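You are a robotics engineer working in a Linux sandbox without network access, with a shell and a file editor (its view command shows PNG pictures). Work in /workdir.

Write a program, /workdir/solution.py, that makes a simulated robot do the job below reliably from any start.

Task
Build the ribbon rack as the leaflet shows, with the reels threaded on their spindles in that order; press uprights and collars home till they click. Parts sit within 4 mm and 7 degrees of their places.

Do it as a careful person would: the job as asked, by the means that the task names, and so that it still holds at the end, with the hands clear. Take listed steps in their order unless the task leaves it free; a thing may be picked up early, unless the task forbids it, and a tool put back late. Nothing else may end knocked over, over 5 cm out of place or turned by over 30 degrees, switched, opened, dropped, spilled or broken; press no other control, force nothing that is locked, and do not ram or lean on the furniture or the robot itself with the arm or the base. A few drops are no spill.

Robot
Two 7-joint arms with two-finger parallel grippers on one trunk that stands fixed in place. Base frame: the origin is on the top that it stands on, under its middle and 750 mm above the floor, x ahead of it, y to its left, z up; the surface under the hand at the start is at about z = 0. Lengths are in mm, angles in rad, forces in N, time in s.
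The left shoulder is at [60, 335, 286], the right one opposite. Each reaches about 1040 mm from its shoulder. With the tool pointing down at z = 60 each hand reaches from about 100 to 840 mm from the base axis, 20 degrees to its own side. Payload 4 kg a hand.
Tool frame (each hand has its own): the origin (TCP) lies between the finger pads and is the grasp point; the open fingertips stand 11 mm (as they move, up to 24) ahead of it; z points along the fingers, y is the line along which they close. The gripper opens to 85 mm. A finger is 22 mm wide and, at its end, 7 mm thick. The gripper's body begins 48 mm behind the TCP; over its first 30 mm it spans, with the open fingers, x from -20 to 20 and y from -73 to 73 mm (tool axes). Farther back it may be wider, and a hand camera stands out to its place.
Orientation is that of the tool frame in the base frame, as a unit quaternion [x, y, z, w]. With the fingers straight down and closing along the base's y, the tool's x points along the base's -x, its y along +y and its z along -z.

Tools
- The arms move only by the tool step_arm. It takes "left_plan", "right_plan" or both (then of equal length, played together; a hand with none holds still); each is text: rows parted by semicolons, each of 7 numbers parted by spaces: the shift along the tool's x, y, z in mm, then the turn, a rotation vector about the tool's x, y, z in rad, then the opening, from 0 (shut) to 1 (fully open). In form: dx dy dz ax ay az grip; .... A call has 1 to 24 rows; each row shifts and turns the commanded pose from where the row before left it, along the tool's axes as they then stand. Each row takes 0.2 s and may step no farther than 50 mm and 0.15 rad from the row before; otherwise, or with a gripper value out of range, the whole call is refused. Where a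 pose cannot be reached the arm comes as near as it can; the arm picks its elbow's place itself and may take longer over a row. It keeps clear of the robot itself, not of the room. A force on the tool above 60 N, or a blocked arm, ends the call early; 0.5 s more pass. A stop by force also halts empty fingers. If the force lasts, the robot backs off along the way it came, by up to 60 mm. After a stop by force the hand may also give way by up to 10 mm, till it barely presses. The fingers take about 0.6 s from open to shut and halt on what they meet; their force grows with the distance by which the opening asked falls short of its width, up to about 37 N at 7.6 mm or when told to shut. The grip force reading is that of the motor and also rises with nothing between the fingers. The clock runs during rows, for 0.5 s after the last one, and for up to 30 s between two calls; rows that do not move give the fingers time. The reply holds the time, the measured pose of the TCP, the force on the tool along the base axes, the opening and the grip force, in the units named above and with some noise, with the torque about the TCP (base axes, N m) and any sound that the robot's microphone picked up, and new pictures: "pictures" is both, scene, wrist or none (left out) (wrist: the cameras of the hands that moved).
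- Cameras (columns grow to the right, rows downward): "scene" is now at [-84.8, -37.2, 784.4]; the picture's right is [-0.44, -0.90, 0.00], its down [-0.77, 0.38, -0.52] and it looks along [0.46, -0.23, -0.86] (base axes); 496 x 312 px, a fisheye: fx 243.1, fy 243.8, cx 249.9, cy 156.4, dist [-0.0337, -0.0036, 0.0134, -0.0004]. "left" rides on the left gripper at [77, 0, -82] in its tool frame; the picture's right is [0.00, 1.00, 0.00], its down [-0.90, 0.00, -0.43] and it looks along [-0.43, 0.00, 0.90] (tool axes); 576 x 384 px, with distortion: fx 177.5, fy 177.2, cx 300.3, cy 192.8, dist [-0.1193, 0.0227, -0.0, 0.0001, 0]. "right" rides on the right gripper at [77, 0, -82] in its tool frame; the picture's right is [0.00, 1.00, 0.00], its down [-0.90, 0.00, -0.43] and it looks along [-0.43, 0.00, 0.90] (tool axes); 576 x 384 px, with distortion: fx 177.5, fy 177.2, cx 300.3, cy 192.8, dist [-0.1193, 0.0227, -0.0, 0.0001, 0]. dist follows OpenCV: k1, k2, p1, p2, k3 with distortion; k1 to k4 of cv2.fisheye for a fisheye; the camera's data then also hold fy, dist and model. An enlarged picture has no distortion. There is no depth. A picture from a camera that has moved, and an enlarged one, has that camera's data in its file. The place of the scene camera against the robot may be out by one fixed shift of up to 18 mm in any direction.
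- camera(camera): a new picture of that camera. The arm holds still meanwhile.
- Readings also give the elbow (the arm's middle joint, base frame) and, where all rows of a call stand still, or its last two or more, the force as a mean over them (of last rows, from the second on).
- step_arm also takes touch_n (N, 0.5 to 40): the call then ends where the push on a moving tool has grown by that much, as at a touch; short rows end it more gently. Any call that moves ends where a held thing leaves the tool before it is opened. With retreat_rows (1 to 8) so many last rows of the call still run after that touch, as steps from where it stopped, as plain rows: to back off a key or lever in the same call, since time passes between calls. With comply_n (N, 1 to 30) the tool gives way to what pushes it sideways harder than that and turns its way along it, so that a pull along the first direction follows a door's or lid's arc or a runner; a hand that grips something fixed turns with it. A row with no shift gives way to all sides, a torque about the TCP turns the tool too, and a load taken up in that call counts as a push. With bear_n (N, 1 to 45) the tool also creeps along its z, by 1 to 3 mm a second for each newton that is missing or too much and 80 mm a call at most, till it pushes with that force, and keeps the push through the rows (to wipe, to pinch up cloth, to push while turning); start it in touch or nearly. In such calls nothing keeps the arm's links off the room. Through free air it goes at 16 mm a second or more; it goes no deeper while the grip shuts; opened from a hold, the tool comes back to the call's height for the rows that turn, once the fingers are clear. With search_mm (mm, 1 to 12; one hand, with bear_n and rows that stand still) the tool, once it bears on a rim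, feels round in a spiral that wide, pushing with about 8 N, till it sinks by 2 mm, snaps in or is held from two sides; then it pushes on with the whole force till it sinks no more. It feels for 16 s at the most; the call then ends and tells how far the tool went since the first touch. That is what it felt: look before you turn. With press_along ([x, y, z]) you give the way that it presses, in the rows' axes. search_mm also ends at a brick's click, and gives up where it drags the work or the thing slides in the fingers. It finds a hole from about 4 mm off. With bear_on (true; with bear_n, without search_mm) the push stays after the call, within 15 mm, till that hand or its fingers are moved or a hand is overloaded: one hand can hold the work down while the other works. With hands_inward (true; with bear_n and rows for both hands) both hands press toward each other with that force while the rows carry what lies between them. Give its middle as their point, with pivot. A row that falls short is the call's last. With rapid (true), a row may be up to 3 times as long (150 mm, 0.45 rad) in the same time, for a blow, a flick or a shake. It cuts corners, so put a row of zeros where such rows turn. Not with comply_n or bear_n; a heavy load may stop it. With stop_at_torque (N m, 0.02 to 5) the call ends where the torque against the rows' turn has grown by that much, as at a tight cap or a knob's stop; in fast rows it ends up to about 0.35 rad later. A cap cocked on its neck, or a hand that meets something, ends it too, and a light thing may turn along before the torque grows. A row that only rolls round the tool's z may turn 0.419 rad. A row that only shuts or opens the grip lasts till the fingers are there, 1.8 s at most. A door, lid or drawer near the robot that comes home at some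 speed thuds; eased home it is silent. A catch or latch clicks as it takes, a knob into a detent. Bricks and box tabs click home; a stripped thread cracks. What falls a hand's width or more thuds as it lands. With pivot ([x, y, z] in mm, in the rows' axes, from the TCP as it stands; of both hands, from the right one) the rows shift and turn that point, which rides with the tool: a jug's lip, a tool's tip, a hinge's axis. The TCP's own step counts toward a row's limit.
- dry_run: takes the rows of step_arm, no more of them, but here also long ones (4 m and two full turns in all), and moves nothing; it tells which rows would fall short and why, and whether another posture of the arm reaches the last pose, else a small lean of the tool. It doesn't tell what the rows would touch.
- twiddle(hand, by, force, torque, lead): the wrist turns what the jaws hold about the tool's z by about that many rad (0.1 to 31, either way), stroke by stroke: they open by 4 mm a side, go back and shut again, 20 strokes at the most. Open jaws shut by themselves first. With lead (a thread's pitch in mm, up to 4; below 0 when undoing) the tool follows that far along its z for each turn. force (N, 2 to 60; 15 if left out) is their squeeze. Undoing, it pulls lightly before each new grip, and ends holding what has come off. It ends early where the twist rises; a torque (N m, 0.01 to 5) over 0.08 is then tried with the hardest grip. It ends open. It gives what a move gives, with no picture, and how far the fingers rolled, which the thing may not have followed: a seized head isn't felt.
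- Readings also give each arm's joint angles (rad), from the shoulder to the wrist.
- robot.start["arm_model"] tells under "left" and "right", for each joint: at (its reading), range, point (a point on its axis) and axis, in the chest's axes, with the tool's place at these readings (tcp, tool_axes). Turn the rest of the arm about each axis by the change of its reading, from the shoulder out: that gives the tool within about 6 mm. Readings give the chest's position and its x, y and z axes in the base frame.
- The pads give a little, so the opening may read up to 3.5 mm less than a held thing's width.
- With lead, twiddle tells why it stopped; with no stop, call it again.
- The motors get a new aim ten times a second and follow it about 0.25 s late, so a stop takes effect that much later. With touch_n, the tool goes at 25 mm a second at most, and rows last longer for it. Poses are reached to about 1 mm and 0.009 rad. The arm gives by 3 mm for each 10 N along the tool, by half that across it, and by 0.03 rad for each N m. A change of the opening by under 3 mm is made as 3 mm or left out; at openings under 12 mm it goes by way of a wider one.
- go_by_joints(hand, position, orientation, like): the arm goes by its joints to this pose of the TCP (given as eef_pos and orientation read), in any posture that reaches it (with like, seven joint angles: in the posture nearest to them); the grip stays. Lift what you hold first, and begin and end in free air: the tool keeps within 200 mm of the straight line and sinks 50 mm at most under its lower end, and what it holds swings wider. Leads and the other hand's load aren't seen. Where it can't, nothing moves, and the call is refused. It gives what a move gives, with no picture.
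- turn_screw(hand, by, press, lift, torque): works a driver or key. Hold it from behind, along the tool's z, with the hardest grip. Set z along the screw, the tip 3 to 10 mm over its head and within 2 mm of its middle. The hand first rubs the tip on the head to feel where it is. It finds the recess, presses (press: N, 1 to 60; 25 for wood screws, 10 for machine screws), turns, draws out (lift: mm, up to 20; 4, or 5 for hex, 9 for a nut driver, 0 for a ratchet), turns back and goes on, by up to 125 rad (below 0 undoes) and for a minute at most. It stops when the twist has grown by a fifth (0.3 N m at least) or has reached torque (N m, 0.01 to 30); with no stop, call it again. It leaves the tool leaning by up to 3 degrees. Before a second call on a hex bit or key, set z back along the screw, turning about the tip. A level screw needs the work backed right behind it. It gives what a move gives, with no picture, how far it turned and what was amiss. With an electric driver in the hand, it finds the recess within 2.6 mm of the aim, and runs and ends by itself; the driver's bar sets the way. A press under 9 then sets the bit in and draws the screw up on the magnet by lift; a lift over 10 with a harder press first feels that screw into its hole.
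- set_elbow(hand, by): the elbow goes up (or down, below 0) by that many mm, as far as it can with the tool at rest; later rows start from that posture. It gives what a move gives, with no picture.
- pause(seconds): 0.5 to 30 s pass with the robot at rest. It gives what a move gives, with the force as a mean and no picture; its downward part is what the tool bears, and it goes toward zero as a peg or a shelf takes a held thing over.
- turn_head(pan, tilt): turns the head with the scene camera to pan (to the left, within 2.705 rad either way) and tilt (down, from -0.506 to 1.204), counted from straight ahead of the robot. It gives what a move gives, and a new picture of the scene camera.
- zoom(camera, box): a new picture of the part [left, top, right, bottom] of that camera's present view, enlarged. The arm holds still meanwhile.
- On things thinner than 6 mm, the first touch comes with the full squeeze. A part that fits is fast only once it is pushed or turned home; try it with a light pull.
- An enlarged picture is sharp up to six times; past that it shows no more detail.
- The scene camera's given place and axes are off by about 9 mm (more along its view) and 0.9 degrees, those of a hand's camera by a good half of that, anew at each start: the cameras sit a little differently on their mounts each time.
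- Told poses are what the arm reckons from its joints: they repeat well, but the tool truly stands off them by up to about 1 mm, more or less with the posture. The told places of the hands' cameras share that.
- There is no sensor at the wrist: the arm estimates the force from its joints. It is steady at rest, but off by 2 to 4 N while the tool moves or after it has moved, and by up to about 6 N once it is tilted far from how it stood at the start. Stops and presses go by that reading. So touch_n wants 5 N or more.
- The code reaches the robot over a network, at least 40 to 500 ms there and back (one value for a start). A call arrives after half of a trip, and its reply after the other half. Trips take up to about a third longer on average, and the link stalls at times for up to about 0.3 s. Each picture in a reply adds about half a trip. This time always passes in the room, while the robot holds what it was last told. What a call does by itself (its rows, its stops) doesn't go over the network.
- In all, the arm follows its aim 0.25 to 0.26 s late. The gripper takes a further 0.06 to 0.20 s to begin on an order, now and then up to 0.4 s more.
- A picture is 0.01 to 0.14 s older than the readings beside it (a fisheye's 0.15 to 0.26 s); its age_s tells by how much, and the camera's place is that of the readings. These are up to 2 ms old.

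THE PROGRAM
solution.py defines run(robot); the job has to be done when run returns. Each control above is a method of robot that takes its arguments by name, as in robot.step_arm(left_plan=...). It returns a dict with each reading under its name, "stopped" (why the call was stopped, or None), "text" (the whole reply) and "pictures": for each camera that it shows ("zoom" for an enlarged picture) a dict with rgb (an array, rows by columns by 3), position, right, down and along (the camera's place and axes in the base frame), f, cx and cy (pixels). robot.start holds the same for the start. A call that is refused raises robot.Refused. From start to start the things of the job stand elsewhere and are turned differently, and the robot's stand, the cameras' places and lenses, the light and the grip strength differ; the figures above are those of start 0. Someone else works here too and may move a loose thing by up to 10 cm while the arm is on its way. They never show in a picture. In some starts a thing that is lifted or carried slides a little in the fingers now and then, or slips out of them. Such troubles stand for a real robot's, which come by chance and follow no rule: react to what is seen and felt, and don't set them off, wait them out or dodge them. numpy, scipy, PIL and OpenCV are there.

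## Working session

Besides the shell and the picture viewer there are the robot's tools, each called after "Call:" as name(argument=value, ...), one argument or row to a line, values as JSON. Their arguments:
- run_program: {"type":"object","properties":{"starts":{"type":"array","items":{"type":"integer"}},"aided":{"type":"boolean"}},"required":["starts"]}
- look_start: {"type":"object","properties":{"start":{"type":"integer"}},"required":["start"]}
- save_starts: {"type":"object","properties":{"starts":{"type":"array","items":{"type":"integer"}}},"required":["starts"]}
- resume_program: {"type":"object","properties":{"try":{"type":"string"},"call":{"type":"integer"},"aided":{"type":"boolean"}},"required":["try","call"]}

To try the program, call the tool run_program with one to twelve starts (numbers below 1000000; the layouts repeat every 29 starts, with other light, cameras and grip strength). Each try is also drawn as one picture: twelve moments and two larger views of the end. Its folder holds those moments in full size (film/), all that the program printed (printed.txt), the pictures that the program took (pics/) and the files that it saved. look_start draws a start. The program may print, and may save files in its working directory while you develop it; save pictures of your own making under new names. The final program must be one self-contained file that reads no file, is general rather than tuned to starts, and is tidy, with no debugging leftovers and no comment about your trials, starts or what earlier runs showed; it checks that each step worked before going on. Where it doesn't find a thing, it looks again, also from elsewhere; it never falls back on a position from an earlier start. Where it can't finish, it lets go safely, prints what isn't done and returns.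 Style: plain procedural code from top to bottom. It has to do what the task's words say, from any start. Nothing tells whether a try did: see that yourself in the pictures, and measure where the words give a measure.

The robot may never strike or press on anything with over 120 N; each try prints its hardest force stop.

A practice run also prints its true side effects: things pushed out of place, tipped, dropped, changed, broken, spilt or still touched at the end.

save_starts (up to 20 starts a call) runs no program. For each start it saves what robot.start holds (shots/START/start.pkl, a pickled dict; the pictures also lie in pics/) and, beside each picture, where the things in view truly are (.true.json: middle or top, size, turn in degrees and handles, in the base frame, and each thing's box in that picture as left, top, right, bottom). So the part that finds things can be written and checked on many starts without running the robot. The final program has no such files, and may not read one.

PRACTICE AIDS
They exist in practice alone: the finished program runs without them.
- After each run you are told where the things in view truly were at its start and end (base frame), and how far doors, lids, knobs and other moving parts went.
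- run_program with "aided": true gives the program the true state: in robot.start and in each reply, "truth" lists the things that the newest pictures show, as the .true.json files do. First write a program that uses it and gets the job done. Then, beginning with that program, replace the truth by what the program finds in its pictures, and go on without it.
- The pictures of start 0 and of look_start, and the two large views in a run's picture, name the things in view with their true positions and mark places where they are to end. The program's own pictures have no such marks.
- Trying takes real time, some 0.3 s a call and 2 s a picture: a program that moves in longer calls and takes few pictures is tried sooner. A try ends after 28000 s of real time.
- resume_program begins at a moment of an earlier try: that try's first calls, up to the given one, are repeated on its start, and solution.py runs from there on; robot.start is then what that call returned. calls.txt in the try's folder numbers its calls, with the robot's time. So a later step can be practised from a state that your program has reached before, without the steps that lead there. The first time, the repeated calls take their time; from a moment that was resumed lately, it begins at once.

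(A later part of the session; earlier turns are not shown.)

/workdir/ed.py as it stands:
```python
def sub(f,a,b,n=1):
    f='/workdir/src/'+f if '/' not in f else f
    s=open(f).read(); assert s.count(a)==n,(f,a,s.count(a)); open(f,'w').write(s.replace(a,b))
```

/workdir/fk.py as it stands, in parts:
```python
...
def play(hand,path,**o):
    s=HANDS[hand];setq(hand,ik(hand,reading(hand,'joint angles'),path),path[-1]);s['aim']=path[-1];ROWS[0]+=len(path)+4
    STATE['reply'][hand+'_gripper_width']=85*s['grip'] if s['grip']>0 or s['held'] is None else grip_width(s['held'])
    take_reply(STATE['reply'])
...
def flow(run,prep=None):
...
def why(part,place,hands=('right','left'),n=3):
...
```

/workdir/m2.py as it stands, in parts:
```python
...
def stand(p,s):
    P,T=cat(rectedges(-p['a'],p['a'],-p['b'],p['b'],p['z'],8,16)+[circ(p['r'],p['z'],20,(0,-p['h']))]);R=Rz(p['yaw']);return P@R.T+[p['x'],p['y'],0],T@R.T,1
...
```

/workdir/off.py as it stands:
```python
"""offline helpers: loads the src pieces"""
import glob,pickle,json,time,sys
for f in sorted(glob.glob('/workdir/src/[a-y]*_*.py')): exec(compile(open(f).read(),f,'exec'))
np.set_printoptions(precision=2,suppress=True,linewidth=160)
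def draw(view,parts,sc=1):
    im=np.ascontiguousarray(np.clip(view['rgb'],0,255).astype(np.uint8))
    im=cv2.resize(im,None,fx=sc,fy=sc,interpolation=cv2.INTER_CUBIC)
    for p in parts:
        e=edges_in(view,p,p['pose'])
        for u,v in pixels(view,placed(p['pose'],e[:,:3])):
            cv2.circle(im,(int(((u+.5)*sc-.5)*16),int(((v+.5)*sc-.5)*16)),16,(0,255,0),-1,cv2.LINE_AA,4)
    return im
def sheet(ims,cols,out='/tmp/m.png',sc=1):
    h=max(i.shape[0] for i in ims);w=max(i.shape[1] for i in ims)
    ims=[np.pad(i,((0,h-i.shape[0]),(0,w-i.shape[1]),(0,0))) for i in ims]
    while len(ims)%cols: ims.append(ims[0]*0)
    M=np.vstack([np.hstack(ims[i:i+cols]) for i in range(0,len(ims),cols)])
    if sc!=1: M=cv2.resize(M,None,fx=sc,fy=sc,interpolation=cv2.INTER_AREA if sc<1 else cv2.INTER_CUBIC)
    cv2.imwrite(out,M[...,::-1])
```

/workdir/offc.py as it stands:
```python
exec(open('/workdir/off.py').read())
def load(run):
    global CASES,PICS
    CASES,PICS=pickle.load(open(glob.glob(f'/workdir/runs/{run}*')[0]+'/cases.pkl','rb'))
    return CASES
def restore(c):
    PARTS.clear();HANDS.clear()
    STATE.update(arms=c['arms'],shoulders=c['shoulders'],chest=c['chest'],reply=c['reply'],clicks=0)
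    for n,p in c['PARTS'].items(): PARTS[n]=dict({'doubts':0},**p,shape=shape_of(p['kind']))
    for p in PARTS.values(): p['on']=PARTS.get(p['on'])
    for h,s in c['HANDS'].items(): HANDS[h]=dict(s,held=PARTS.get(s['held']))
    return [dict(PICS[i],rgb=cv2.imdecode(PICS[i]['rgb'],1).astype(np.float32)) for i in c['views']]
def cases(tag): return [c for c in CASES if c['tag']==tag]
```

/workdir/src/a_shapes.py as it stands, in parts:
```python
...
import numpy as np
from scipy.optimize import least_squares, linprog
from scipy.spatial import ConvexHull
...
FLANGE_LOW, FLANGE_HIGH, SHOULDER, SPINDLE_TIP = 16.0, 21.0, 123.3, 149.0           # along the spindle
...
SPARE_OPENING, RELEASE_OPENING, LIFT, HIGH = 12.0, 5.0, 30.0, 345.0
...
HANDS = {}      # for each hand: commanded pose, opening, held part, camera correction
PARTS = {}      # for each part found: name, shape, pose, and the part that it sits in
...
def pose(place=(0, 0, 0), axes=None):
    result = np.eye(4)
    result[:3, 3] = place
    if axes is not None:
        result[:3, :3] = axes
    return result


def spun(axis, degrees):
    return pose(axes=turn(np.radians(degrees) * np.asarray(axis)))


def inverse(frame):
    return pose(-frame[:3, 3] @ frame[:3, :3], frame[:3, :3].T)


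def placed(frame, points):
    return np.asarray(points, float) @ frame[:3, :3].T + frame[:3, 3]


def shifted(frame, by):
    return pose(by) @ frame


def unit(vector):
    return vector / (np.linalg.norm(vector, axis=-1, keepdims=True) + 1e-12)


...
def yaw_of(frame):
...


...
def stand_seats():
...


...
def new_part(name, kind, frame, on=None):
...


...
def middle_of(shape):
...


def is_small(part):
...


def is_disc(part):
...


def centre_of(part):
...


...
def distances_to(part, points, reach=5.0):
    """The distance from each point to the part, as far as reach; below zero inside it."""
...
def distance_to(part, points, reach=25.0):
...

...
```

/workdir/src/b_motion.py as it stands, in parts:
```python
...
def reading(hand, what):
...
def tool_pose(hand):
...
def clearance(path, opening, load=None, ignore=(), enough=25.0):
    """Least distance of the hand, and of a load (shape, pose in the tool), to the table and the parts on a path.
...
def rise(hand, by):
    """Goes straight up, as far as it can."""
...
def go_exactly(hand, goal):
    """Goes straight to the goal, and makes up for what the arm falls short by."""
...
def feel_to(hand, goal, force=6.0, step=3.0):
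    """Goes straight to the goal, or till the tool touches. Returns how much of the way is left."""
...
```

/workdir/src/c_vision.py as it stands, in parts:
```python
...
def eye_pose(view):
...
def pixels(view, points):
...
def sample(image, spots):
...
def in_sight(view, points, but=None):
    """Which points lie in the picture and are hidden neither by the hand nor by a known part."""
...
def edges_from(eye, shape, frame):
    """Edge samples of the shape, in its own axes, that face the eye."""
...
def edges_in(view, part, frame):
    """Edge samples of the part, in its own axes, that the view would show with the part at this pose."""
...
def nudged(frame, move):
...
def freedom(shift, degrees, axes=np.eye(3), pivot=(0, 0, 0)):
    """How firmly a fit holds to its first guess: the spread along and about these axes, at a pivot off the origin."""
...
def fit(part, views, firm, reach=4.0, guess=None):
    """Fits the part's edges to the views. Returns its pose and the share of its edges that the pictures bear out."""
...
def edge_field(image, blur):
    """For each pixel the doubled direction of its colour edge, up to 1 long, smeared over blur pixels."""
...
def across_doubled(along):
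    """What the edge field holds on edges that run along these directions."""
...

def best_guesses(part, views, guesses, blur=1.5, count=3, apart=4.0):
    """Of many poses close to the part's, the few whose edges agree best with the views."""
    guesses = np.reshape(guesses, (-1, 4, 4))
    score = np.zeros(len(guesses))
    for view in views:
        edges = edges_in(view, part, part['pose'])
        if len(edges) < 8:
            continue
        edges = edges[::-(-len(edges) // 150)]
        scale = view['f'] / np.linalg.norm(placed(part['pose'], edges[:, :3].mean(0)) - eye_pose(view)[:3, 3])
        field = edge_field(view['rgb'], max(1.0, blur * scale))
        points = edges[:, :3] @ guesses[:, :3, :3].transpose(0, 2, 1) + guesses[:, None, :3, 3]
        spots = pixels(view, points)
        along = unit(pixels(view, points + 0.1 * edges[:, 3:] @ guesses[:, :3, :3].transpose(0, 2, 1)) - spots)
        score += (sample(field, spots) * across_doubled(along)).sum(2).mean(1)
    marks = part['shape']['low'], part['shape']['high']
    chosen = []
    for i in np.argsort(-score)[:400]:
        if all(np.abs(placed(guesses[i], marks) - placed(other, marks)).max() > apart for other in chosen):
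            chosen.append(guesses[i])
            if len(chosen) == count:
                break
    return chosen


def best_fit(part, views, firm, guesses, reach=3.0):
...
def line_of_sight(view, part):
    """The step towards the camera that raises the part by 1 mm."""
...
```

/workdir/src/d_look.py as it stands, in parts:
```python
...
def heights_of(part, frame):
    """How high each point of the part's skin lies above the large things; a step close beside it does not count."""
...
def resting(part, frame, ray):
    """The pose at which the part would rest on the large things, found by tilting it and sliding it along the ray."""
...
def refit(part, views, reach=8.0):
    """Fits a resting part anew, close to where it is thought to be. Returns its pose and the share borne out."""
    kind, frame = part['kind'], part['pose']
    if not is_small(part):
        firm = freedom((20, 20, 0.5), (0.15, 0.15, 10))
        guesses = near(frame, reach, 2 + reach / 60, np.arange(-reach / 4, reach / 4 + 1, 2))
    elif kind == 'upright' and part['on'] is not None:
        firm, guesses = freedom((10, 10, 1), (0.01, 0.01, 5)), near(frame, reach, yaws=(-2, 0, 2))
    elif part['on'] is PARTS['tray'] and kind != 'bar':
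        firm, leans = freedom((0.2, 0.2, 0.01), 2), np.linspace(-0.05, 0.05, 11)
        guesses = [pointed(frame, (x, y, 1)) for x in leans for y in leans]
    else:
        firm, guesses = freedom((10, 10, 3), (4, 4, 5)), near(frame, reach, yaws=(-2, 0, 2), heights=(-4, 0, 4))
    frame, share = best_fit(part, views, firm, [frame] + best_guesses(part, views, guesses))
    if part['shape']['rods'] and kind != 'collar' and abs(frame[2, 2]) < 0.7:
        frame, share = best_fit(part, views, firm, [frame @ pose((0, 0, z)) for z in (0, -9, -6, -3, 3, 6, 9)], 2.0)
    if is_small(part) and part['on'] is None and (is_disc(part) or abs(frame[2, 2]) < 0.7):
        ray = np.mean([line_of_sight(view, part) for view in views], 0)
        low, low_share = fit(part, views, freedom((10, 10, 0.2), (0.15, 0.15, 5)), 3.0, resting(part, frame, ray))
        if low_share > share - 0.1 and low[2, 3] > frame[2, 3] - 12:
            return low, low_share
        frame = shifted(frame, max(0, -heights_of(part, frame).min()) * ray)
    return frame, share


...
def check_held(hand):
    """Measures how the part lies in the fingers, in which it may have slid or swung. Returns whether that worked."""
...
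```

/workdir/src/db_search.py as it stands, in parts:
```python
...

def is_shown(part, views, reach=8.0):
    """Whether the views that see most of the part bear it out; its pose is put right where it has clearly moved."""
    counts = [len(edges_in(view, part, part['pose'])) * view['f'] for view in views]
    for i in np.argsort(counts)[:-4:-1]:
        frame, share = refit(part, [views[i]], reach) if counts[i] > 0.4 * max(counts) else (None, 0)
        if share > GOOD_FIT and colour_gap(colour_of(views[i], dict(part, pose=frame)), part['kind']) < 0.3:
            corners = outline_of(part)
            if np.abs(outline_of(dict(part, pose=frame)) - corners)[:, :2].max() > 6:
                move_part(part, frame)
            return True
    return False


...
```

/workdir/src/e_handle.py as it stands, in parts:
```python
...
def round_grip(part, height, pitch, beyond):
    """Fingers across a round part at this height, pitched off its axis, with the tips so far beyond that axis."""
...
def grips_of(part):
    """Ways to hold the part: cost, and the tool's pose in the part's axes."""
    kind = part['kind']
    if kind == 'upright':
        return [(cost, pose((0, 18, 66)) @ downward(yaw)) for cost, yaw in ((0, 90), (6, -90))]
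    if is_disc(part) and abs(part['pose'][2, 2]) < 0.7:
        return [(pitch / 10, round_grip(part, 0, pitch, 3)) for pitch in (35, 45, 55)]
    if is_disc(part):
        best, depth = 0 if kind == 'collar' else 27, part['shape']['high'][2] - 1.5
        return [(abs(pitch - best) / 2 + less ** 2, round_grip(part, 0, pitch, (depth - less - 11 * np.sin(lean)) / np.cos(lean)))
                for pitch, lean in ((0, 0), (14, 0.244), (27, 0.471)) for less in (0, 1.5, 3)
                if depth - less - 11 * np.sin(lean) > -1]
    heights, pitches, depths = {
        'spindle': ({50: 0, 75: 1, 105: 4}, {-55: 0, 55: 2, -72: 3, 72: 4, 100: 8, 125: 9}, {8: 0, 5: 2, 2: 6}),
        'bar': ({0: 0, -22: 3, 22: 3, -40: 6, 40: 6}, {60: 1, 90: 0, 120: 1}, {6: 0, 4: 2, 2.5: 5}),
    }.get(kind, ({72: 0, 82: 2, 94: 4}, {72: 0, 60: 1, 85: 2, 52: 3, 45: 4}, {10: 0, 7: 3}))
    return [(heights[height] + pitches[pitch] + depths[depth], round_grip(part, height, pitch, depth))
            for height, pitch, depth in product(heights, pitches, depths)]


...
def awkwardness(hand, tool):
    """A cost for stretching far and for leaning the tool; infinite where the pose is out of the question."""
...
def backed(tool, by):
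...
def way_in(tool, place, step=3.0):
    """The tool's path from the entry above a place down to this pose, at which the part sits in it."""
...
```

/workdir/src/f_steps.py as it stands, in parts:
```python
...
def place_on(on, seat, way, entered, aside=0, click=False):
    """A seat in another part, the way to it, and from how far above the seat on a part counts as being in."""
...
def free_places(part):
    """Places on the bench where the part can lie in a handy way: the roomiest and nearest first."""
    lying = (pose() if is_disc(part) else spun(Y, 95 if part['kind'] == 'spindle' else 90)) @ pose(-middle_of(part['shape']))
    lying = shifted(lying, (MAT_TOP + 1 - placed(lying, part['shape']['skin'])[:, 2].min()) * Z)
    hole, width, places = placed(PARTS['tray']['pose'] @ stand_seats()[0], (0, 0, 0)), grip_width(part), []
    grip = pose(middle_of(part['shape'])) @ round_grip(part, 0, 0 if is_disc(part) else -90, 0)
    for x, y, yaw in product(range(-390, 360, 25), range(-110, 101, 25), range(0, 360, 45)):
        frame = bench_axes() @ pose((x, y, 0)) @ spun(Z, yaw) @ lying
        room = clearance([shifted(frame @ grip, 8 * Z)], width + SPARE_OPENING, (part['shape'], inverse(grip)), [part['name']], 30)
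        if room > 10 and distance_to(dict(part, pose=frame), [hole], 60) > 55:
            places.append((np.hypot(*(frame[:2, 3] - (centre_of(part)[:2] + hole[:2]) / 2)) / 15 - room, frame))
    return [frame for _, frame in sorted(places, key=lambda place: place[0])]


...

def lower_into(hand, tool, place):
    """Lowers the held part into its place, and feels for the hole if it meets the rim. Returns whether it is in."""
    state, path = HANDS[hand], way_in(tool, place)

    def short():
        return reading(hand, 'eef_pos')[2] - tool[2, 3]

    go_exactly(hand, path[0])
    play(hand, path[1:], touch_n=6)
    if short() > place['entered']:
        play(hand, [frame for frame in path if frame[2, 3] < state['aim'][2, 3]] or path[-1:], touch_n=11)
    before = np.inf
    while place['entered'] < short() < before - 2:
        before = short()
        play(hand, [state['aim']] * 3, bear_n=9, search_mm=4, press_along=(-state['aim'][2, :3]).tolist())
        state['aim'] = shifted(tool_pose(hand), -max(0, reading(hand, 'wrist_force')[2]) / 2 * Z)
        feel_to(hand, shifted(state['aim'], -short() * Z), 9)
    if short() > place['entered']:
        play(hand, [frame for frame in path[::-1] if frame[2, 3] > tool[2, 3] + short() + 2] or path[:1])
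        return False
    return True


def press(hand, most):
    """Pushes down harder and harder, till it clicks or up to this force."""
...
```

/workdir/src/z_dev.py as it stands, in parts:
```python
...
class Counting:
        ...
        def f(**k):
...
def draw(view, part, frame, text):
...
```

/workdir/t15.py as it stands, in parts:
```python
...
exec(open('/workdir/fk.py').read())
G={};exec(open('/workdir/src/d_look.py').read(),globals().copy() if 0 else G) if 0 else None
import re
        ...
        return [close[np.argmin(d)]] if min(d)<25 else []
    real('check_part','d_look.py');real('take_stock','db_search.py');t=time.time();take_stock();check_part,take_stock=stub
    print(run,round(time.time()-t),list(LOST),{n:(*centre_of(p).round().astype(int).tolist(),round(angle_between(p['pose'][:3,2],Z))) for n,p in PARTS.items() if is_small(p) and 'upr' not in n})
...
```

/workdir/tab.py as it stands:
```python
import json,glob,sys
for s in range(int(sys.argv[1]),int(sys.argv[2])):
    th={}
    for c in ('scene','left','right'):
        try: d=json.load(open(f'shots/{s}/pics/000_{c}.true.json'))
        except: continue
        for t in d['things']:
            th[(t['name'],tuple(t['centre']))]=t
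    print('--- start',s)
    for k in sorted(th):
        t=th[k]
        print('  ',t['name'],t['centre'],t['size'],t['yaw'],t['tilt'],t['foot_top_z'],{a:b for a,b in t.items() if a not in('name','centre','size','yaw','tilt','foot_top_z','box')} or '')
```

```bash
cd /workdir && cat > /tmp/e.py <<'E'
exec(open('/workdir/ed.py').read())
sub('d_look.py',"""    if is_small(part) and part['on'] is None and (is_disc(part) or abs(frame[2, 2]) < 0.7):
        ray = np.mean([line_of_sight(view, part) for view in views], 0)
        low, low_share = fit(part, views, freedom((10, 10, 0.2), (0.15, 0.15, 5)), 3.0, resting(part, frame, ray))
        if low_share > share - 0.1 and low[2, 3] > frame[2, 3] - 12:
            return low, low_share
        frame = shifted(frame, max(0, -heights_of(part, frame).min()) * ray)
""","""    if is_disc(part) or abs(frame[2, 2]) < 0.7:
        ray = np.mean([line_of_sight(view, part) for view in views], 0)
        rest = resting(part, frame, ray) if part['on'] is None else part['pose']
        rest, rest_share = fit(part, views, freedom((10, 10, 0.2), (0.15, 0.15, 5)), 3.0, rest)
        if rest_share > share - 0.1 and rest[2, 3] > frame[2, 3] - 12:
            return rest, rest_share
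        if part['on'] is None:
            frame = shifted(frame, max(0, -heights_of(part, frame).min()) * ray)
""")
sub('e_handle.py',"{-55: 0, 55: 2, -72: 3, 72: 4, 100: 8, 125: 9}","{-55: 0, -63: 1, -72: 3, 55: 25, 100: 20, 125: 20}")
sub('f_steps.py','''def lower_into(''','''def tap_for_hole(hand, seat):
    """Gets the foot of the held spindle from the top of the stand into the hole. Returns whether it is in.

    A picture tells well in which direction the foot lies, and the top that it touches tells how far away.
    """
    state, part = HANDS[hand], HANDS[hand]['held']
    if not check_held(hand):
        return False
    sight = part['pose'][:3, 3] - (tool_pose(hand) @ state['mount'] @ state['correction'])[:3, 3]
    touching = shifted(part['pose'], sight * (seat[2, 3] + FLANGE_LOW - part['pose'][2, 3]) / sight[2])
    for offset in (0, 1.6, -1.6, 3.2, -3.2):
        goal = shifted(seat @ inverse(touching) @ tool, offset * unit(sight * (1, 1, 0)))
        rise(hand, goal[2, 3] + FLANGE_LOW + 4 - state['aim'][2, 3])
        go_exactly(hand, shifted(goal, (FLANGE_LOW + 4) * Z))
        if feel_to(hand, goal, 10) < 6:
            return True
    return False


def lower_into(''')
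sub('f_steps.py',"""    state, part = HANDS[hand], HANDS[hand]['held']
    if not check_held(hand):
        return False
    sight = part['pose'][:3, 3] - (tool_pose(hand) @""","""    state, part, tool = HANDS[hand], HANDS[hand]['held'], tool_pose(hand)
    if not check_held(hand):
        return False
    sight = part['pose'][:3, 3] - (tool @""")
sub('f_steps.py',"""    before = np.inf
    while place['entered'] < short() < before - 2:
""","""    before = np.inf
    if state['held']['kind'] == 'spindle':
        if short() < place['entered'] or tap_for_hole(hand, tool @ state['held']['in_hand']):
            return True
        before = 0
    while place['entered'] < short() < before - 2:
""")
E
python3 /tmp/e.py; grep -n "def lower_into" -A28 src/f_steps.py
```

```text
121:def lower_into(hand, tool, place):
122-    """Lowers the held part into its place, and feels for the hole if it meets the rim. Returns whether it is in."""
123-    state, path = HANDS[hand], way_in(tool, place)
124-
125-    def short():
126-        return reading(hand, 'eef_pos')[2] - tool[2, 3]
127-
128-    go_exactly(hand, path[0])
129-    play(hand, path[1:], touch_n=6)
130-    if short() > place['entered']:
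131-        play(hand, [frame for frame in path if frame[2, 3] < state['aim'][2, 3]] or path[-1:], touch_n=11)
132-    before = np.inf
133-    if state['held']['kind'] == 'spindle':
134-        if short() < place['entered'] or tap_for_hole(hand, tool @ state['held']['in_hand']):
135-            return True
136-        before = 0
137-    while place['entered'] < short() < before - 2:
138-        before = short()
139-        play(hand, [state['aim']] * 3, bear_n=9, search_mm=4, press_along=(-state['aim'][2, :3]).tolist())
140-        state['aim'] = shifted(tool_pose(hand), -max(0, reading(hand, 'wrist_force')[2]) / 2 * Z)
141-        feel_to(hand, shifted(state['aim'], -short() * Z), 9)
142-    if short() > place['entered']:
143-        play(hand, [frame for frame in path[::-1] if frame[2, 3] > tool[2, 3] + short() + 2] or path[:1])
144-        return False
145-    return True
146-
147-
148-def press(hand, most):
149-    """Pushes down harder and harder, till it clicks or up to this force."""
```

```bash
cd /workdir && cat > /tmp/e.py <<'E'
s=open('/workdir/src/f_steps.py').read()
a=s.index("def tap_for_hole");b=s.index("def press(hand")
s=s[:a]+'''def short_of(hand, tool):
    return reading(hand, 'eef_pos')[2] - tool[2, 3]


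def tap_for_hole(hand, tool, entered):
    """Gets the foot of the held spindle from the top of the stand into the hole. Returns whether it is in.

    A picture tells well in which direction the foot lies, and the top that it touches tells how far away.
    """
    state, part = HANDS[hand], HANDS[hand]['held']
    seat = tool @ part['in_hand']
    if not check_held(hand):
        return False
    sight = part['pose'][:3, 3] - (tool_pose(hand) @ state['mount'] @ state['correction'])[:3, 3]
    touching = shifted(part['pose'], sight * (seat[2, 3] + FLANGE_LOW - part['pose'][2, 3]) / sight[2])
    tool = seat @ inverse(touching) @ tool_pose(hand)
    for offset in (0, 1.6, -1.6, 3.2, -3.2):
        goal = shifted(tool, offset * unit(sight * (1, 1, 0)))
        rise(hand, FLANGE_LOW + 4 - short_of(hand, goal))
        go_exactly(hand, shifted(goal, (FLANGE_LOW + 4) * Z))
        if feel_to(hand, goal, 10) < entered:
            return True
    return False


def circle_for_hole(hand, tool, entered):
    """Feels round in spirals for as long as the held part sinks. Returns whether it is in."""
    state, before = HANDS[hand], np.inf
    while entered < short_of(hand, tool) < before - 2:
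        before = short_of(hand, tool)
        play(hand, [state['aim']] * 3, bear_n=9, search_mm=4, press_along=(-state['aim'][2, :3]).tolist())
        state['aim'] = shifted(tool_pose(hand), -max(0, reading(hand, 'wrist_force')[2]) / 2 * Z)
        feel_to(hand, shifted(state['aim'], -short_of(hand, tool) * Z), 9)
    return short_of(hand, tool) <= entered


def lower_into(hand, tool, place):
    """Lowers the held part into its place, and feels for the hole if it meets the rim. Returns whether it is in."""
    state, path, entered = HANDS[hand], way_in(tool, place), place['entered']
    go_exactly(hand, path[0])
    play(hand, path[1:], touch_n=6)
    if short_of(hand, tool) > entered:
        play(hand, [frame for frame in path if frame[2, 3] < state['aim'][2, 3]] or path[-1:], touch_n=11)
    feel_for_hole = tap_for_hole if state['held']['kind'] == 'spindle' else circle_for_hole
    if short_of(hand, tool) <= entered or feel_for_hole(hand, tool, entered):
        return True
    rise(hand, 3)
    play(hand, [frame for frame in path[::-1] if short_of(hand, frame) < -2] or [state['aim']])
    return False


'''+s[b:]
open('/workdir/src/f_steps.py','w').write(s)
E
python3 /tmp/e.py; time python3 fk.py 019_start1 019_start2 019_start3 019_start5 019_start7 019_start8 019_start9 019_start10 019_start13 019_start14 2>&1 | sed -e 's/\(red\|orange\|yellow\|green\|blue\|purple\|pink\|white\|teal\):l27 //g'
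```

```text
019_start1 OK 588 s upright 1:r0 upright 2:r0 spindle 2:r55 spindle 1:r100 collar 1:r0 upper roll:r72 spindle 1:l72 collar 2:r0 lower roll:r85(6s) bar:r90(3s)
Looking again: there is no way to get the spindle 2 to its place.
019_start2 FAIL 342 s upright 1:r0 upright 2:r0 spindle 2:l55(4s) collar 1:r0 upper roll:r72 spindle 2:r100
019_start3 OK 596 s upright 1:r0 upright 2:r0 spindle 2:r55 collar 2:r0 upper roll:r72 spindle 2:r55 bar:r90 collar 1:r14 lower roll:r72 bar:r90(4s)
019_start5 OK 584 s upright 1:r0 upright 2:r0 spindle 2:r55 collar 1:r0 upper roll:r72 spindle 1:r63 collar 2:r0 lower roll:l60(6s) bar:r90
019_start7 OK 563 s upright 1:r0 upright 2:r0 spindle 2:r55 collar 1:r0 upper roll:r72 spindle 1:r72(3s) collar 2:r0 lower roll:r85(7s) bar:r90
019_start8 OK 584 s upright 1:r0 upright 2:r0 spindle 2:r55 collar 1:r0 upper roll:r72 spindle 1:r72 collar 2:r14 lower roll:r72(3s) bar:r90
Looking again: there is no way to get the spindle 1 to its place.
019_start9 FAIL 337 s upright 1:r0 upright 2:r0 spindle 2:r55 collar 1:r0 upper roll:r72 spindle 1:r100
019_start10 OK 580 s upright 1:r0 upright 2:r0 spindle 2:r63 collar 1:r0 upper roll:r72 spindle 2:r55 collar 2:r0 lower roll:l52(8s) bar:r90 !!IK left [584.43 -18.99 226.38] !!IK left [584.43 -18.99 246.15] !!IK left [584.43 -18.99 265.92] !!IK left [584.43 -18.99 285.69] !!IK left [584.43 -18.99 305.46] !!IK left [584.43 -18.99 325.23] !!IK left [584.43 -18.99 345.  ]
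019_start13 OK 589 s upright 1:r0 upright 2:r0 spindle 2:r55 collar 1:r0 upper roll:r72 spindle 1:r63 collar 2:r0 lower roll:l60(6s) bar:r90(4s)
019_start14 OK 583 s upright 1:r0 upright 2:r0 spindle 2:r55 collar 1:r0 upper roll:r72 spindle 1:r55 collar 2:r0 lower roll:l60(6s) bar:r90
real	3m25.332s
user	3m25.420s
sys	0m0.309s
```

```bash
cd /workdir && cat > /tmp/a.py <<'E'
exec(open('/workdir/fk.py').read())
for run in ('019_start2','019_start9'):
    flow(run)
    p=[q for q in PARTS.values() if q['kind']=='spindle'][0]
    pl=place_on(PARTS['tray'], stand_seats()[0], [(0, 0, 26)], 6)
    print({n:centre_of(q).round().astype(int).tolist() for n,q in PARTS.items()})
    why(p,pl,n=2)
E
python3 /tmp/a.py | cut -c1-400 | head -70
```

```text
Looking again: there is no way to get the spindle 2 to its place.
019_start2 FAIL 342 s upright 1:r0 upright 2:r0 spindle 2:l55(4s) red:l27 orange:l27 yellow:l27 green:l27 blue:l27 collar 1:r0 upper roll:r72 spindle 2:r100
{'tray': [544, -313, 15], 'mat': [538, 209, 4], 'leaflet': [226, -61, 132], 'spindle 2': [652, -191, 20], 'purple': [373, 127, 13], 'teal': [540, 209, 21], 'pink': [540, 295, 20], 'white': [667, 68, 18], 'bar': [636, -389, 17], 'collar 2': [574, -283, 14], 'rack': [479, -56, 66], 'upper roll': [428, -53, 119]}
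spindle 2 [ 652. -191.   20.] [ 1.    0.01 -0.09]
r 3 [-15.   0.  55.] 72 1 2 ['noroute']
r 5 [-18.   0.  56.] 72 1 3 ['noroute']
r 9 [-21.   0.  57.] 72 2 3 ['nnn', 'noroute']
r 20 [16.  0. 47.] 100 2 0 ['', '']
r 22 [19.  0. 47.] 100 4 0 ['', '']
r 26 [22.  0. 46.] 100 4 0 ['', '']
r 20 [13.  0. 41.] 125 1 0 ['']
r 22 [16.  0. 39.] 125 2 0 ['', '']
r 26 [18.  0. 37.] 125 2 0 ['', '']
r 21 [16.  0. 72.] 100 2 0 ['', '']
r 23 [19.  0. 72.] 100 2 0 ['', '']
r 27 [22.  0. 71.] 100 4 0 ['', '']
r 23 [16.  0. 64.] 125 2 0 ['', '']
r 27 [18.  0. 62.] 125 2 0 ['', '']
r 26 [ 19.   0. 102.] 100 2 0 ['', '']
r 30 [ 22.   0. 101.] 100 2 0 ['', '']
r 30 [18.  0. 92.] 125 1 0 ['']
l 20 [16.  0. 47.] 100 1 0 ['']
l 22 [19.  0. 47.] 100 2 0 ['', '']
l 26 [22.  0. 46.] 100 2 0 ['', '']
l 20 [13.  0. 41.] 125 1 0 ['']
l 22 [16.  0. 39.] 125 2 0 ['', '']
l 26 [18.  0. 37.] 125 2 0 ['', '']
l 21 [16.  0. 72.] 100 1 0 ['']
l 23 [19.  0. 72.] 100 1 0 ['']
l 27 [22.  0. 71.] 100 1 0 ['']
l 23 [16.  0. 64.] 125 2 0 ['', '']
l 27 [18.  0. 62.] 125 2 0 ['', '']
l 26 [ 19.   0. 102.] 100 1 0 ['']
l 30 [ 22.   0. 101.] 100 1 0 ['']
l 30 [18.  0. 92.] 125 1 0 ['']
Looking again: there is no way to get the spindle 1 to its place.
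019_start9 FAIL 337 s upright 1:r0 upright 2:r0 spindle 2:r55 red:l27 orange:l27 yellow:l27 green:l27 blue:l27 collar 1:r0 upper roll:r72 spindle 1:r100
{'tray': [539, -364, 14], 'mat': [540, 161, 4], 'leaflet': [231, -80, 130], 'pink': [527, 184, 20], 'teal': [608, 162, 20], 'purple': [389, 72, 17], 'white': [689, -58, 13], 'spindle 1': [649, -367, 19], 'bar': [652, -447, 14], 'collar 2': [574, -272, 13], 'rack': [512, -104, 66], 'upper roll': [461, -112, 119]}
spindle 1 [ 649. -367.   19.] [ 1.   -0.   -0.09]
r 3 [-15.   0.  55.] 72 1 3 ['noroute']
r 5 [-18.   0.  56.] 72 1 4 ['noroute']
r 9 [-21.   0.  57.] 72 2 4 ['noroute', 'noroute']
r 20 [16.  0. 47.] 100 1 0 ['']
r 22 [19.  0. 47.] 100 3 0 ['', '']
r 26 [22.  0. 46.] 100 3 0 ['', '']
r 20 [13.  0. 41.] 125 1 0 ['']
r 22 [16.  0. 39.] 125 1 0 ['']
r 26 [18.  0. 37.] 125 1 0 ['']
r 6 [-18.   0.  81.] 72 1 15 ['noroute']
r 10 [-21.   0.  82.] 72 1 12 ['noroute']
r 21 [16.  0. 72.] 100 1 0 ['']
r 23 [19.  0. 72.] 100 1 0 ['']
r 27 [22.  0. 71.] 100 3 0 ['', '']
r 23 [16.  0. 64.] 125 1 0 ['']
r 27 [18.  0. 62.] 125 1 0 ['']
r 26 [ 19.   0. 102.] 100 1 0 ['']
r 30 [ 22.   0. 101.] 100 1 0 ['']
r 30 [18.  0. 92.] 125 1 0 ['']
```

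```bash
cd /workdir && cat > /tmp/e.py <<'E'
exec(open('/workdir/ed.py').read())
sub('f_steps.py',"""    grip = pose(middle_of(part['shape'])) @ round_grip(part, 0, 0 if is_disc(part) else -90, 0)
""","""    pitch = 0 if is_disc(part) else -55 if part['kind'] == 'spindle' else -90
    grip = round_grip(part, middle_of(part['shape'])[2], pitch, 0)
""")
sub('f_steps.py',"""        room = clearance([shifted(frame @ grip, 8 * Z)], width + SPARE_OPENING, (part['shape'], inverse(grip)), [part['name']], 30)
        if room > 10 and distance_to(dict(part, pose=frame), [hole], 60) > 55:
            places.append((np.hypot(*(frame[:2, 3] - (centre_of(part)[:2] + hole[:2]) / 2)) / 15 - room, frame))
""","""        cost = min(awkwardness(hand, backed(frame @ grip, 70)) for hand in HANDS)
        if cost < 4 and distance_to(dict(part, pose=frame), [hole], 60) > 55:
            room = clearance([shifted(frame @ grip, 8 * Z)], width + SPARE_OPENING, (part['shape'], inverse(grip)), [part['name']], 30)
            if room > 10:
                places.append((np.hypot(*(frame[:2, 3] - (centre_of(part)[:2] + hole[:2]) / 2)) / 15 + cost - room, frame))
""")
E
python3 /tmp/e.py; time python3 fk.py 019_start1 019_start2 019_start9 019_start10 018_start4 018_start11 018_start6 018_start18 2>&1 | sed -e 's/\(red\|orange\|yellow\|green\|blue\|purple\|pink\|white\|teal\):l27 //g' -e 's/!!IK.*/IK/'
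```

```text
019_start1 OK 585 s upright 1:r0 upright 2:r0 spindle 2:r55 spindle 1:r100 collar 1:r0 upper roll:r72 spindle 1:r55 collar 2:r0 lower roll:r85(6s) bar:r90
019_start2 OK 575 s upright 1:r0 upright 2:r0 spindle 2:r55(3s) collar 1:r0 upper roll:r72 spindle 2:r55 collar 2:r0 lower roll:l60(7s) bar:r90
019_start9 OK 608 s upright 1:r0 upright 2:r0 spindle 2:r55 collar 1:r0 upper roll:r72 spindle 1:r100 spindle 1:r63 collar 2:r0 lower roll:l52(16s) bar:r90
019_start10 OK 580 s upright 1:r0 upright 2:r0 spindle 2:r63 collar 1:r0 upper roll:r72 spindle 2:r55 collar 2:r0 lower roll:l52(8s) bar:r90 IK
018_start4 OK 617 s upright 1:r0 upright 2:r0 spindle 2:r55 collar 2:r0 upper roll:r72 spindle 1:r55 bar:r90 collar 1:r0 lower roll:l60(9s) bar:r90
Looking again: the bar cannot be taken.
018_start11 FAIL 570 s upright 1:r0 upright 2:r0 spindle 2:r55 green:r27(7s) collar 1:r0 upper roll:r72 spindle 1:r63 pink:r27(5s) collar 2:r0 lower roll:r72
Looking again: the bar cannot be taken.
018_start6 FAIL 563 s upright 1:r0 upright 2:r0 spindle 2:r55 collar 1:r0 upper roll:r72 spindle 1:r72 spindle 1:r55 collar 2:r0 lower roll:r72
018_start18 OK 573 s upright 1:r0 upright 2:r0 spindle 2:r55 collar 1:r0 upper roll:r72 spindle 1:r55 collar 2:r0 lower roll:r72 bar:r90(4s)
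real	3m22.149s
user	3m22.198s
sys	0m0.276s
```

```bash
cd /workdir && time python3 t15.py 018_start11 018_start6 2>&1 | sed -e 's/\(red\|orange\|yellow\|green\|blue\|purple\|pink\|white\|teal\):l27 //g' -e 's/!!IK.*/IK/'; python3 tab.py 11 12 | grep "bar\|spindle"; python3 tab.py 6 7 | grep "bar\|spindle"
```

```text
018_start11 24 [] {'spindle 2': (491, -167, 84, 0), 'bar': (679, -114, 24, 90), 'orange': (338, 311, 10, 0), 'teal': (233, 176, 20, 0), 'blue': (295, 237, 17, 0), 'yellow': (294, 116, 17, 0), 'red': (172, 116, 17, 0), 'purple': (202, -19, 13, 0), 'pink': (173, 237, 21, 0), 'green': (112, 177, 18, 0), 'white': (502, 77, 13, 0), 'spindle 1': (601, -400, 13, 92), 'collar 1': (755, -204, 14, 0), 'collar 2': (555, -103, 14, 0)}
018_start11 OK 590 s upright 1:r0 upright 2:r0 spindle 2:r55 green:r27(7s) collar 1:r0 upper roll:r72 spindle 1:r63 pink:r27(5s) collar 2:r0 lower roll:r72 bar:r90
018_start6 20 [] {'spindle 2': (480, -319, 83, 4), 'bar': (649, -410, 24, 90), 'pink': (540, 196, 20, 0), 'red': (427, 118, 17, 0), 'orange': (664, 216, 18, 1), 'teal': (541, 110, 20, 0), 'white': (705, -98, 13, 0), 'blue': (662, 107, 18, 1), 'yellow': (541, 24, 18, 0), 'green': (454, 195, 17, 0), 'purple': (431, 13, 20, 0), 'spindle 1': (695, -426, 15, 99), 'collar 1': (610, -422, 12, 0), 'collar 2': (571, -316, 12, 0)}
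018_start6 OK 590 s upright 1:r0 upright 2:r0 spindle 2:r55 collar 1:r0 upper roll:r72 spindle 1:r72 spindle 1:r55 collar 2:r0 lower roll:r72 bar:r90
   guide bar [679.0, -113.0, 24.0] [168.0, 15.0, 15.0] 135.0 0 [16.0, 32.0] 
   reel spindle [491.0, -166.0, 84.0] [32.0, 32.0, 149.0] 135.0 0 [9.0, 158.0] 
   reel spindle [601.0, -400.0, 14.0] [32.0, 32.0, 149.0] -141.0 92 [-8.0, 36.0] 
   spindle collar [755.0, -204.0, 13.0] [32.0, 30.0, 10.0] 167.0 0 [8.0, 18.0] 
   guide bar [650.0, -410.0, 24.0] [168.0, 15.0, 15.0] 90.0 0 [16.0, 32.0] 
   reel spindle [480.0, -315.0, 84.0] [32.0, 32.0, 149.0] 90.0 0 [9.0, 158.0] 
   reel spindle [694.0, -426.0, 15.0] [32.0, 32.0, 149.0] 20.0 99 [-16.0, 46.0] 
   spindle collar [609.0, -422.0, 13.0] [32.0, 30.0, 10.0] -117.0 0 [8.0, 18.0] 
real	1m35.882s
user	1m36.354s
sys	0m1.398s
```

```bash
cd /workdir && cat > /tmp/e.py <<'E'
exec(open('/workdir/ed.py').read())
sub('db_search.py','''def is_shown(''','''def edge_volume(views, grid, directions):
    """For each direction and each point of the grid: how well the views bear out an edge there that no known part has."""
    volume = np.zeros((len(directions), *grid.shape[:-1]), np.float32)
    for view in views:
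        spots, scale = pixels(view, grid), view['f'] / np.linalg.norm(eye_pose(view)[:3, 3] - grid.mean((0, 1, 2)))
        field = sample(np.pad(edge_field(view['rgb'], 1.5 * scale)[1:-1, 1:-1], ((1, 1), (1, 1), (0, 0))), spots)
        slopes = np.stack([pixels(view, grid + step) - spots for step in np.eye(3)], -1).astype(np.float32)
        for i, direction in enumerate(directions.astype(np.float32)):
            volume[i] += (field * across_doubled(unit(slopes @ direction))).sum(-1) / len(views)
    points = grid.reshape(-1, 3)
    room = np.min([points[:, 2]] + [distances_to(part, points) for part in PARTS.values()], 0).reshape(grid.shape[:-1])
    return np.where(room < -6, np.float32(-0.3), maximum_filter(volume * (room > 3), (1, 2, 2, 2)))


def tumbled(part):
    """Turns about the part's middle that cover the ways in which it may lean or stand."""
    if part['kind'] == 'upright':
        turns = [spun(Z, yaw) @ spun(X, pitch) @ spun(Y, lean)
                 for yaw in range(0, 360, 8) for pitch in range(-16, 17, 8) for lean in range(-88, 89, 8)]
    else:
        turns = [spun(Z, yaw) @ spun(Y, lean) for yaw in range(0, 360, 6) for lean in range(0, 139, 6)]
    return [each @ pose(-middle_of(part['shape'])) for each in turns]


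def fallen_guesses(part, views, spot, count):
    """The poses, with the part's middle within 130 mm of the spot, whose edges agree best with the views."""
    step, rim, size = 5.0, 20, (53, 53, 26)
    corner = np.r_[spot[:2] - 130, 0]
    grid = corner + step * (np.moveaxis(np.indices(np.add(size, 2 * rim)), 0, -1) - rim)
    directions = unit(np.array([way for way in product(range(-2, 3), repeat=3) if way > (0, 0, 0) and np.gcd.reduce(way) == 1]))
    volume, found = edge_volume(views, grid, directions), []
    for frame in tumbled(part):
        edges = np.vstack([edges_from(eye_pose(view)[:3, 3] - spot, part['shape'], frame) for view in views])
        edges = edges[np.linspace(0, len(edges) - 1, 70).astype(int)]
        cells = np.round(placed(frame, edges[:, :3]) / step).astype(int) + rim
        ways = np.abs(edges[:, 3:] @ frame[:3, :3].T @ directions.T).argmax(1)
        score = np.zeros(size, np.float32)
        for way, (x, y, z) in zip(ways, cells):
            score += volume[way, x:x + size[0], y:y + size[1], z:z + size[2]]
        found.append((score.max(), shifted(frame, corner + step * np.array(np.unravel_index(score.argmax(), size)))))
    return distinct(part, [frame for _, frame in sorted(found, key=lambda each: -each[0])], count, 14)


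def fit_fallen(part, views, spot):
    """Fits a part that may lean or stand anyhow near the spot. Returns its pose and the share borne out."""
    jolts = np.random.default_rng(0).normal(size=(2000, 6)) * (3, 3, 4, 0.05, 0.05, 0.05)
    middle, fits = pose(middle_of(part['shape'])), []
    for guess in fallen_guesses(part, views, spot, 12):
        guesses = [nudged(guess @ middle, jolt) @ inverse(middle) for jolt in jolts]
        frame, share = best_fit(part, views, freedom(6, 6), best_guesses(dict(part, pose=guess), views, guesses), 4.0)
        seen = sum(len(edges_in(view, part, frame)) for view in views)
        whole = sum(len(edges_from(eye_pose(view)[:3, 3], part['shape'], frame)) for view in views)
        fits.append((frame, share * (seen / whole) ** 0.3))
    return max(fits, key=lambda found: found[1])


def is_shown(''')
sub('c_vision.py',"""    marks = part['shape']['low'], part['shape']['high']
    chosen = []
    for i in np.argsort(-score)[:400]:
        if all(np.abs(placed(guesses[i], marks) - placed(other, marks)).max() > apart for other in chosen):
            chosen.append(guesses[i])
            if len(chosen) == count:
                break
    return chosen
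""","""    return distinct(part, guesses[np.argsort(-score)[:400]], count, apart)
""")
sub('c_vision.py',"def best_guesses(",'''def distinct(part, frames, count, apart):
    """The first so many of these poses of the part that lie this far apart."""
    marks, chosen = (part['shape']['low'], part['shape']['high']), []
    for frame in frames:
        if len(chosen) < count and all(np.abs(placed(frame, marks) - placed(other, marks)).max() > apart for other in chosen):
            chosen.append(frame)
    return chosen


def best_guesses(''')
sub('a_shapes.py',"from scipy.optimize","from scipy.ndimage import maximum_filter\nfrom scipy.optimize")
E
python3 /tmp/e.py; cat > /tmp/a.py <<'E'
exec(open('/workdir/offc.py').read())
load('018_start12')
R=cases('round');print([(c['calls'],len(c['views'])) for c in R])
V=[]
for c in R[1:4]: V+=restore(c)
restore(cases('stock')[1]);print(list(PARTS))
spot=np.array([481,-340,60.])
V=[v for v in V if in_sight(v,np.array([[481,-294,130.]]))[0] and in_sight(v,np.array([[481,-294,40.]]))[0]]
print([eye_pose(v)[:3,3].round() for v in V])
p=new_part('upright 1','upright',pose())
V=V[:3]
t=time.time();G=fallen_guesses(p,V,spot,12);print(time.time()-t)
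for g in G: print(centre_of(dict(p,pose=g)),g[:3,2],round(yaw_of(g)))
fallen_guesses=lambda *a:G
t=time.time();f,s=fit_fallen(p,V,spot);print(time.time()-t,s,centre_of(dict(p,pose=f)),f[:3,2])
p['pose']=f
sheet([draw(v,[p]) for v in V],3,sc=0.8)
E
python3 /tmp/a.py
```

```text
[(56, 8), (102, 8), (130, 8), (150, 8), (164, 8), (178, 8), (194, 8)]
['base', 'tray', 'mat', 'leaflet', 'upright 2', 'spindle 2', 'red', 'pink', 'orange', 'yellow', 'purple', 'white', 'teal', 'blue', 'green', 'spindle 1', 'bar', 'collar 1', 'collar 2', 'upright 1']
[array([ 435., -344.,  419.]), array([ 435., -344.,  419.]), array([ 435., -143.,  419.]), array([ 435., -143.,  419.]), array([ 516., -484.,  420.]), array([ 516., -284.,  419.]), array([ 386., -434.,  418.]), array([ 386., -233.,  418.])]
18.204274654388428
[ 476. -210.  115.] [-0.26  0.28  0.92] -179
[ 476. -255.  105.] [-0.27 -0.15  0.95] -178
[ 481. -265.   95.] [-0.24 -0.19  0.95] -170
[ 461. -280.  115.] [ 0.   -0.14  0.99] 0
[ 471. -255.   95.] [-0.41 -0.13  0.9 ] -4
[ 481. -260.  100.] [-0.27 -0.02  0.96] -176
[ 461. -210.  120.] [-0.02  0.27  0.96] -176
[ 471. -255.  105.] [-0.41 -0.25  0.88] -7
[ 476. -215.   95.] [-0.27  0.15  0.95] 178
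[ 486. -290.   80.] [0.14 0.13 0.98] 89
[ 471. -255.  105.] [-0.28 -0.11  0.95] 174
[ 466. -265.   95.] [ 0.24 -0.19  0.95] 170
2.8486897945404053 0.521546280313342 [ 481.54 -294.29   71.29] [0.06 0.15 0.99]
```

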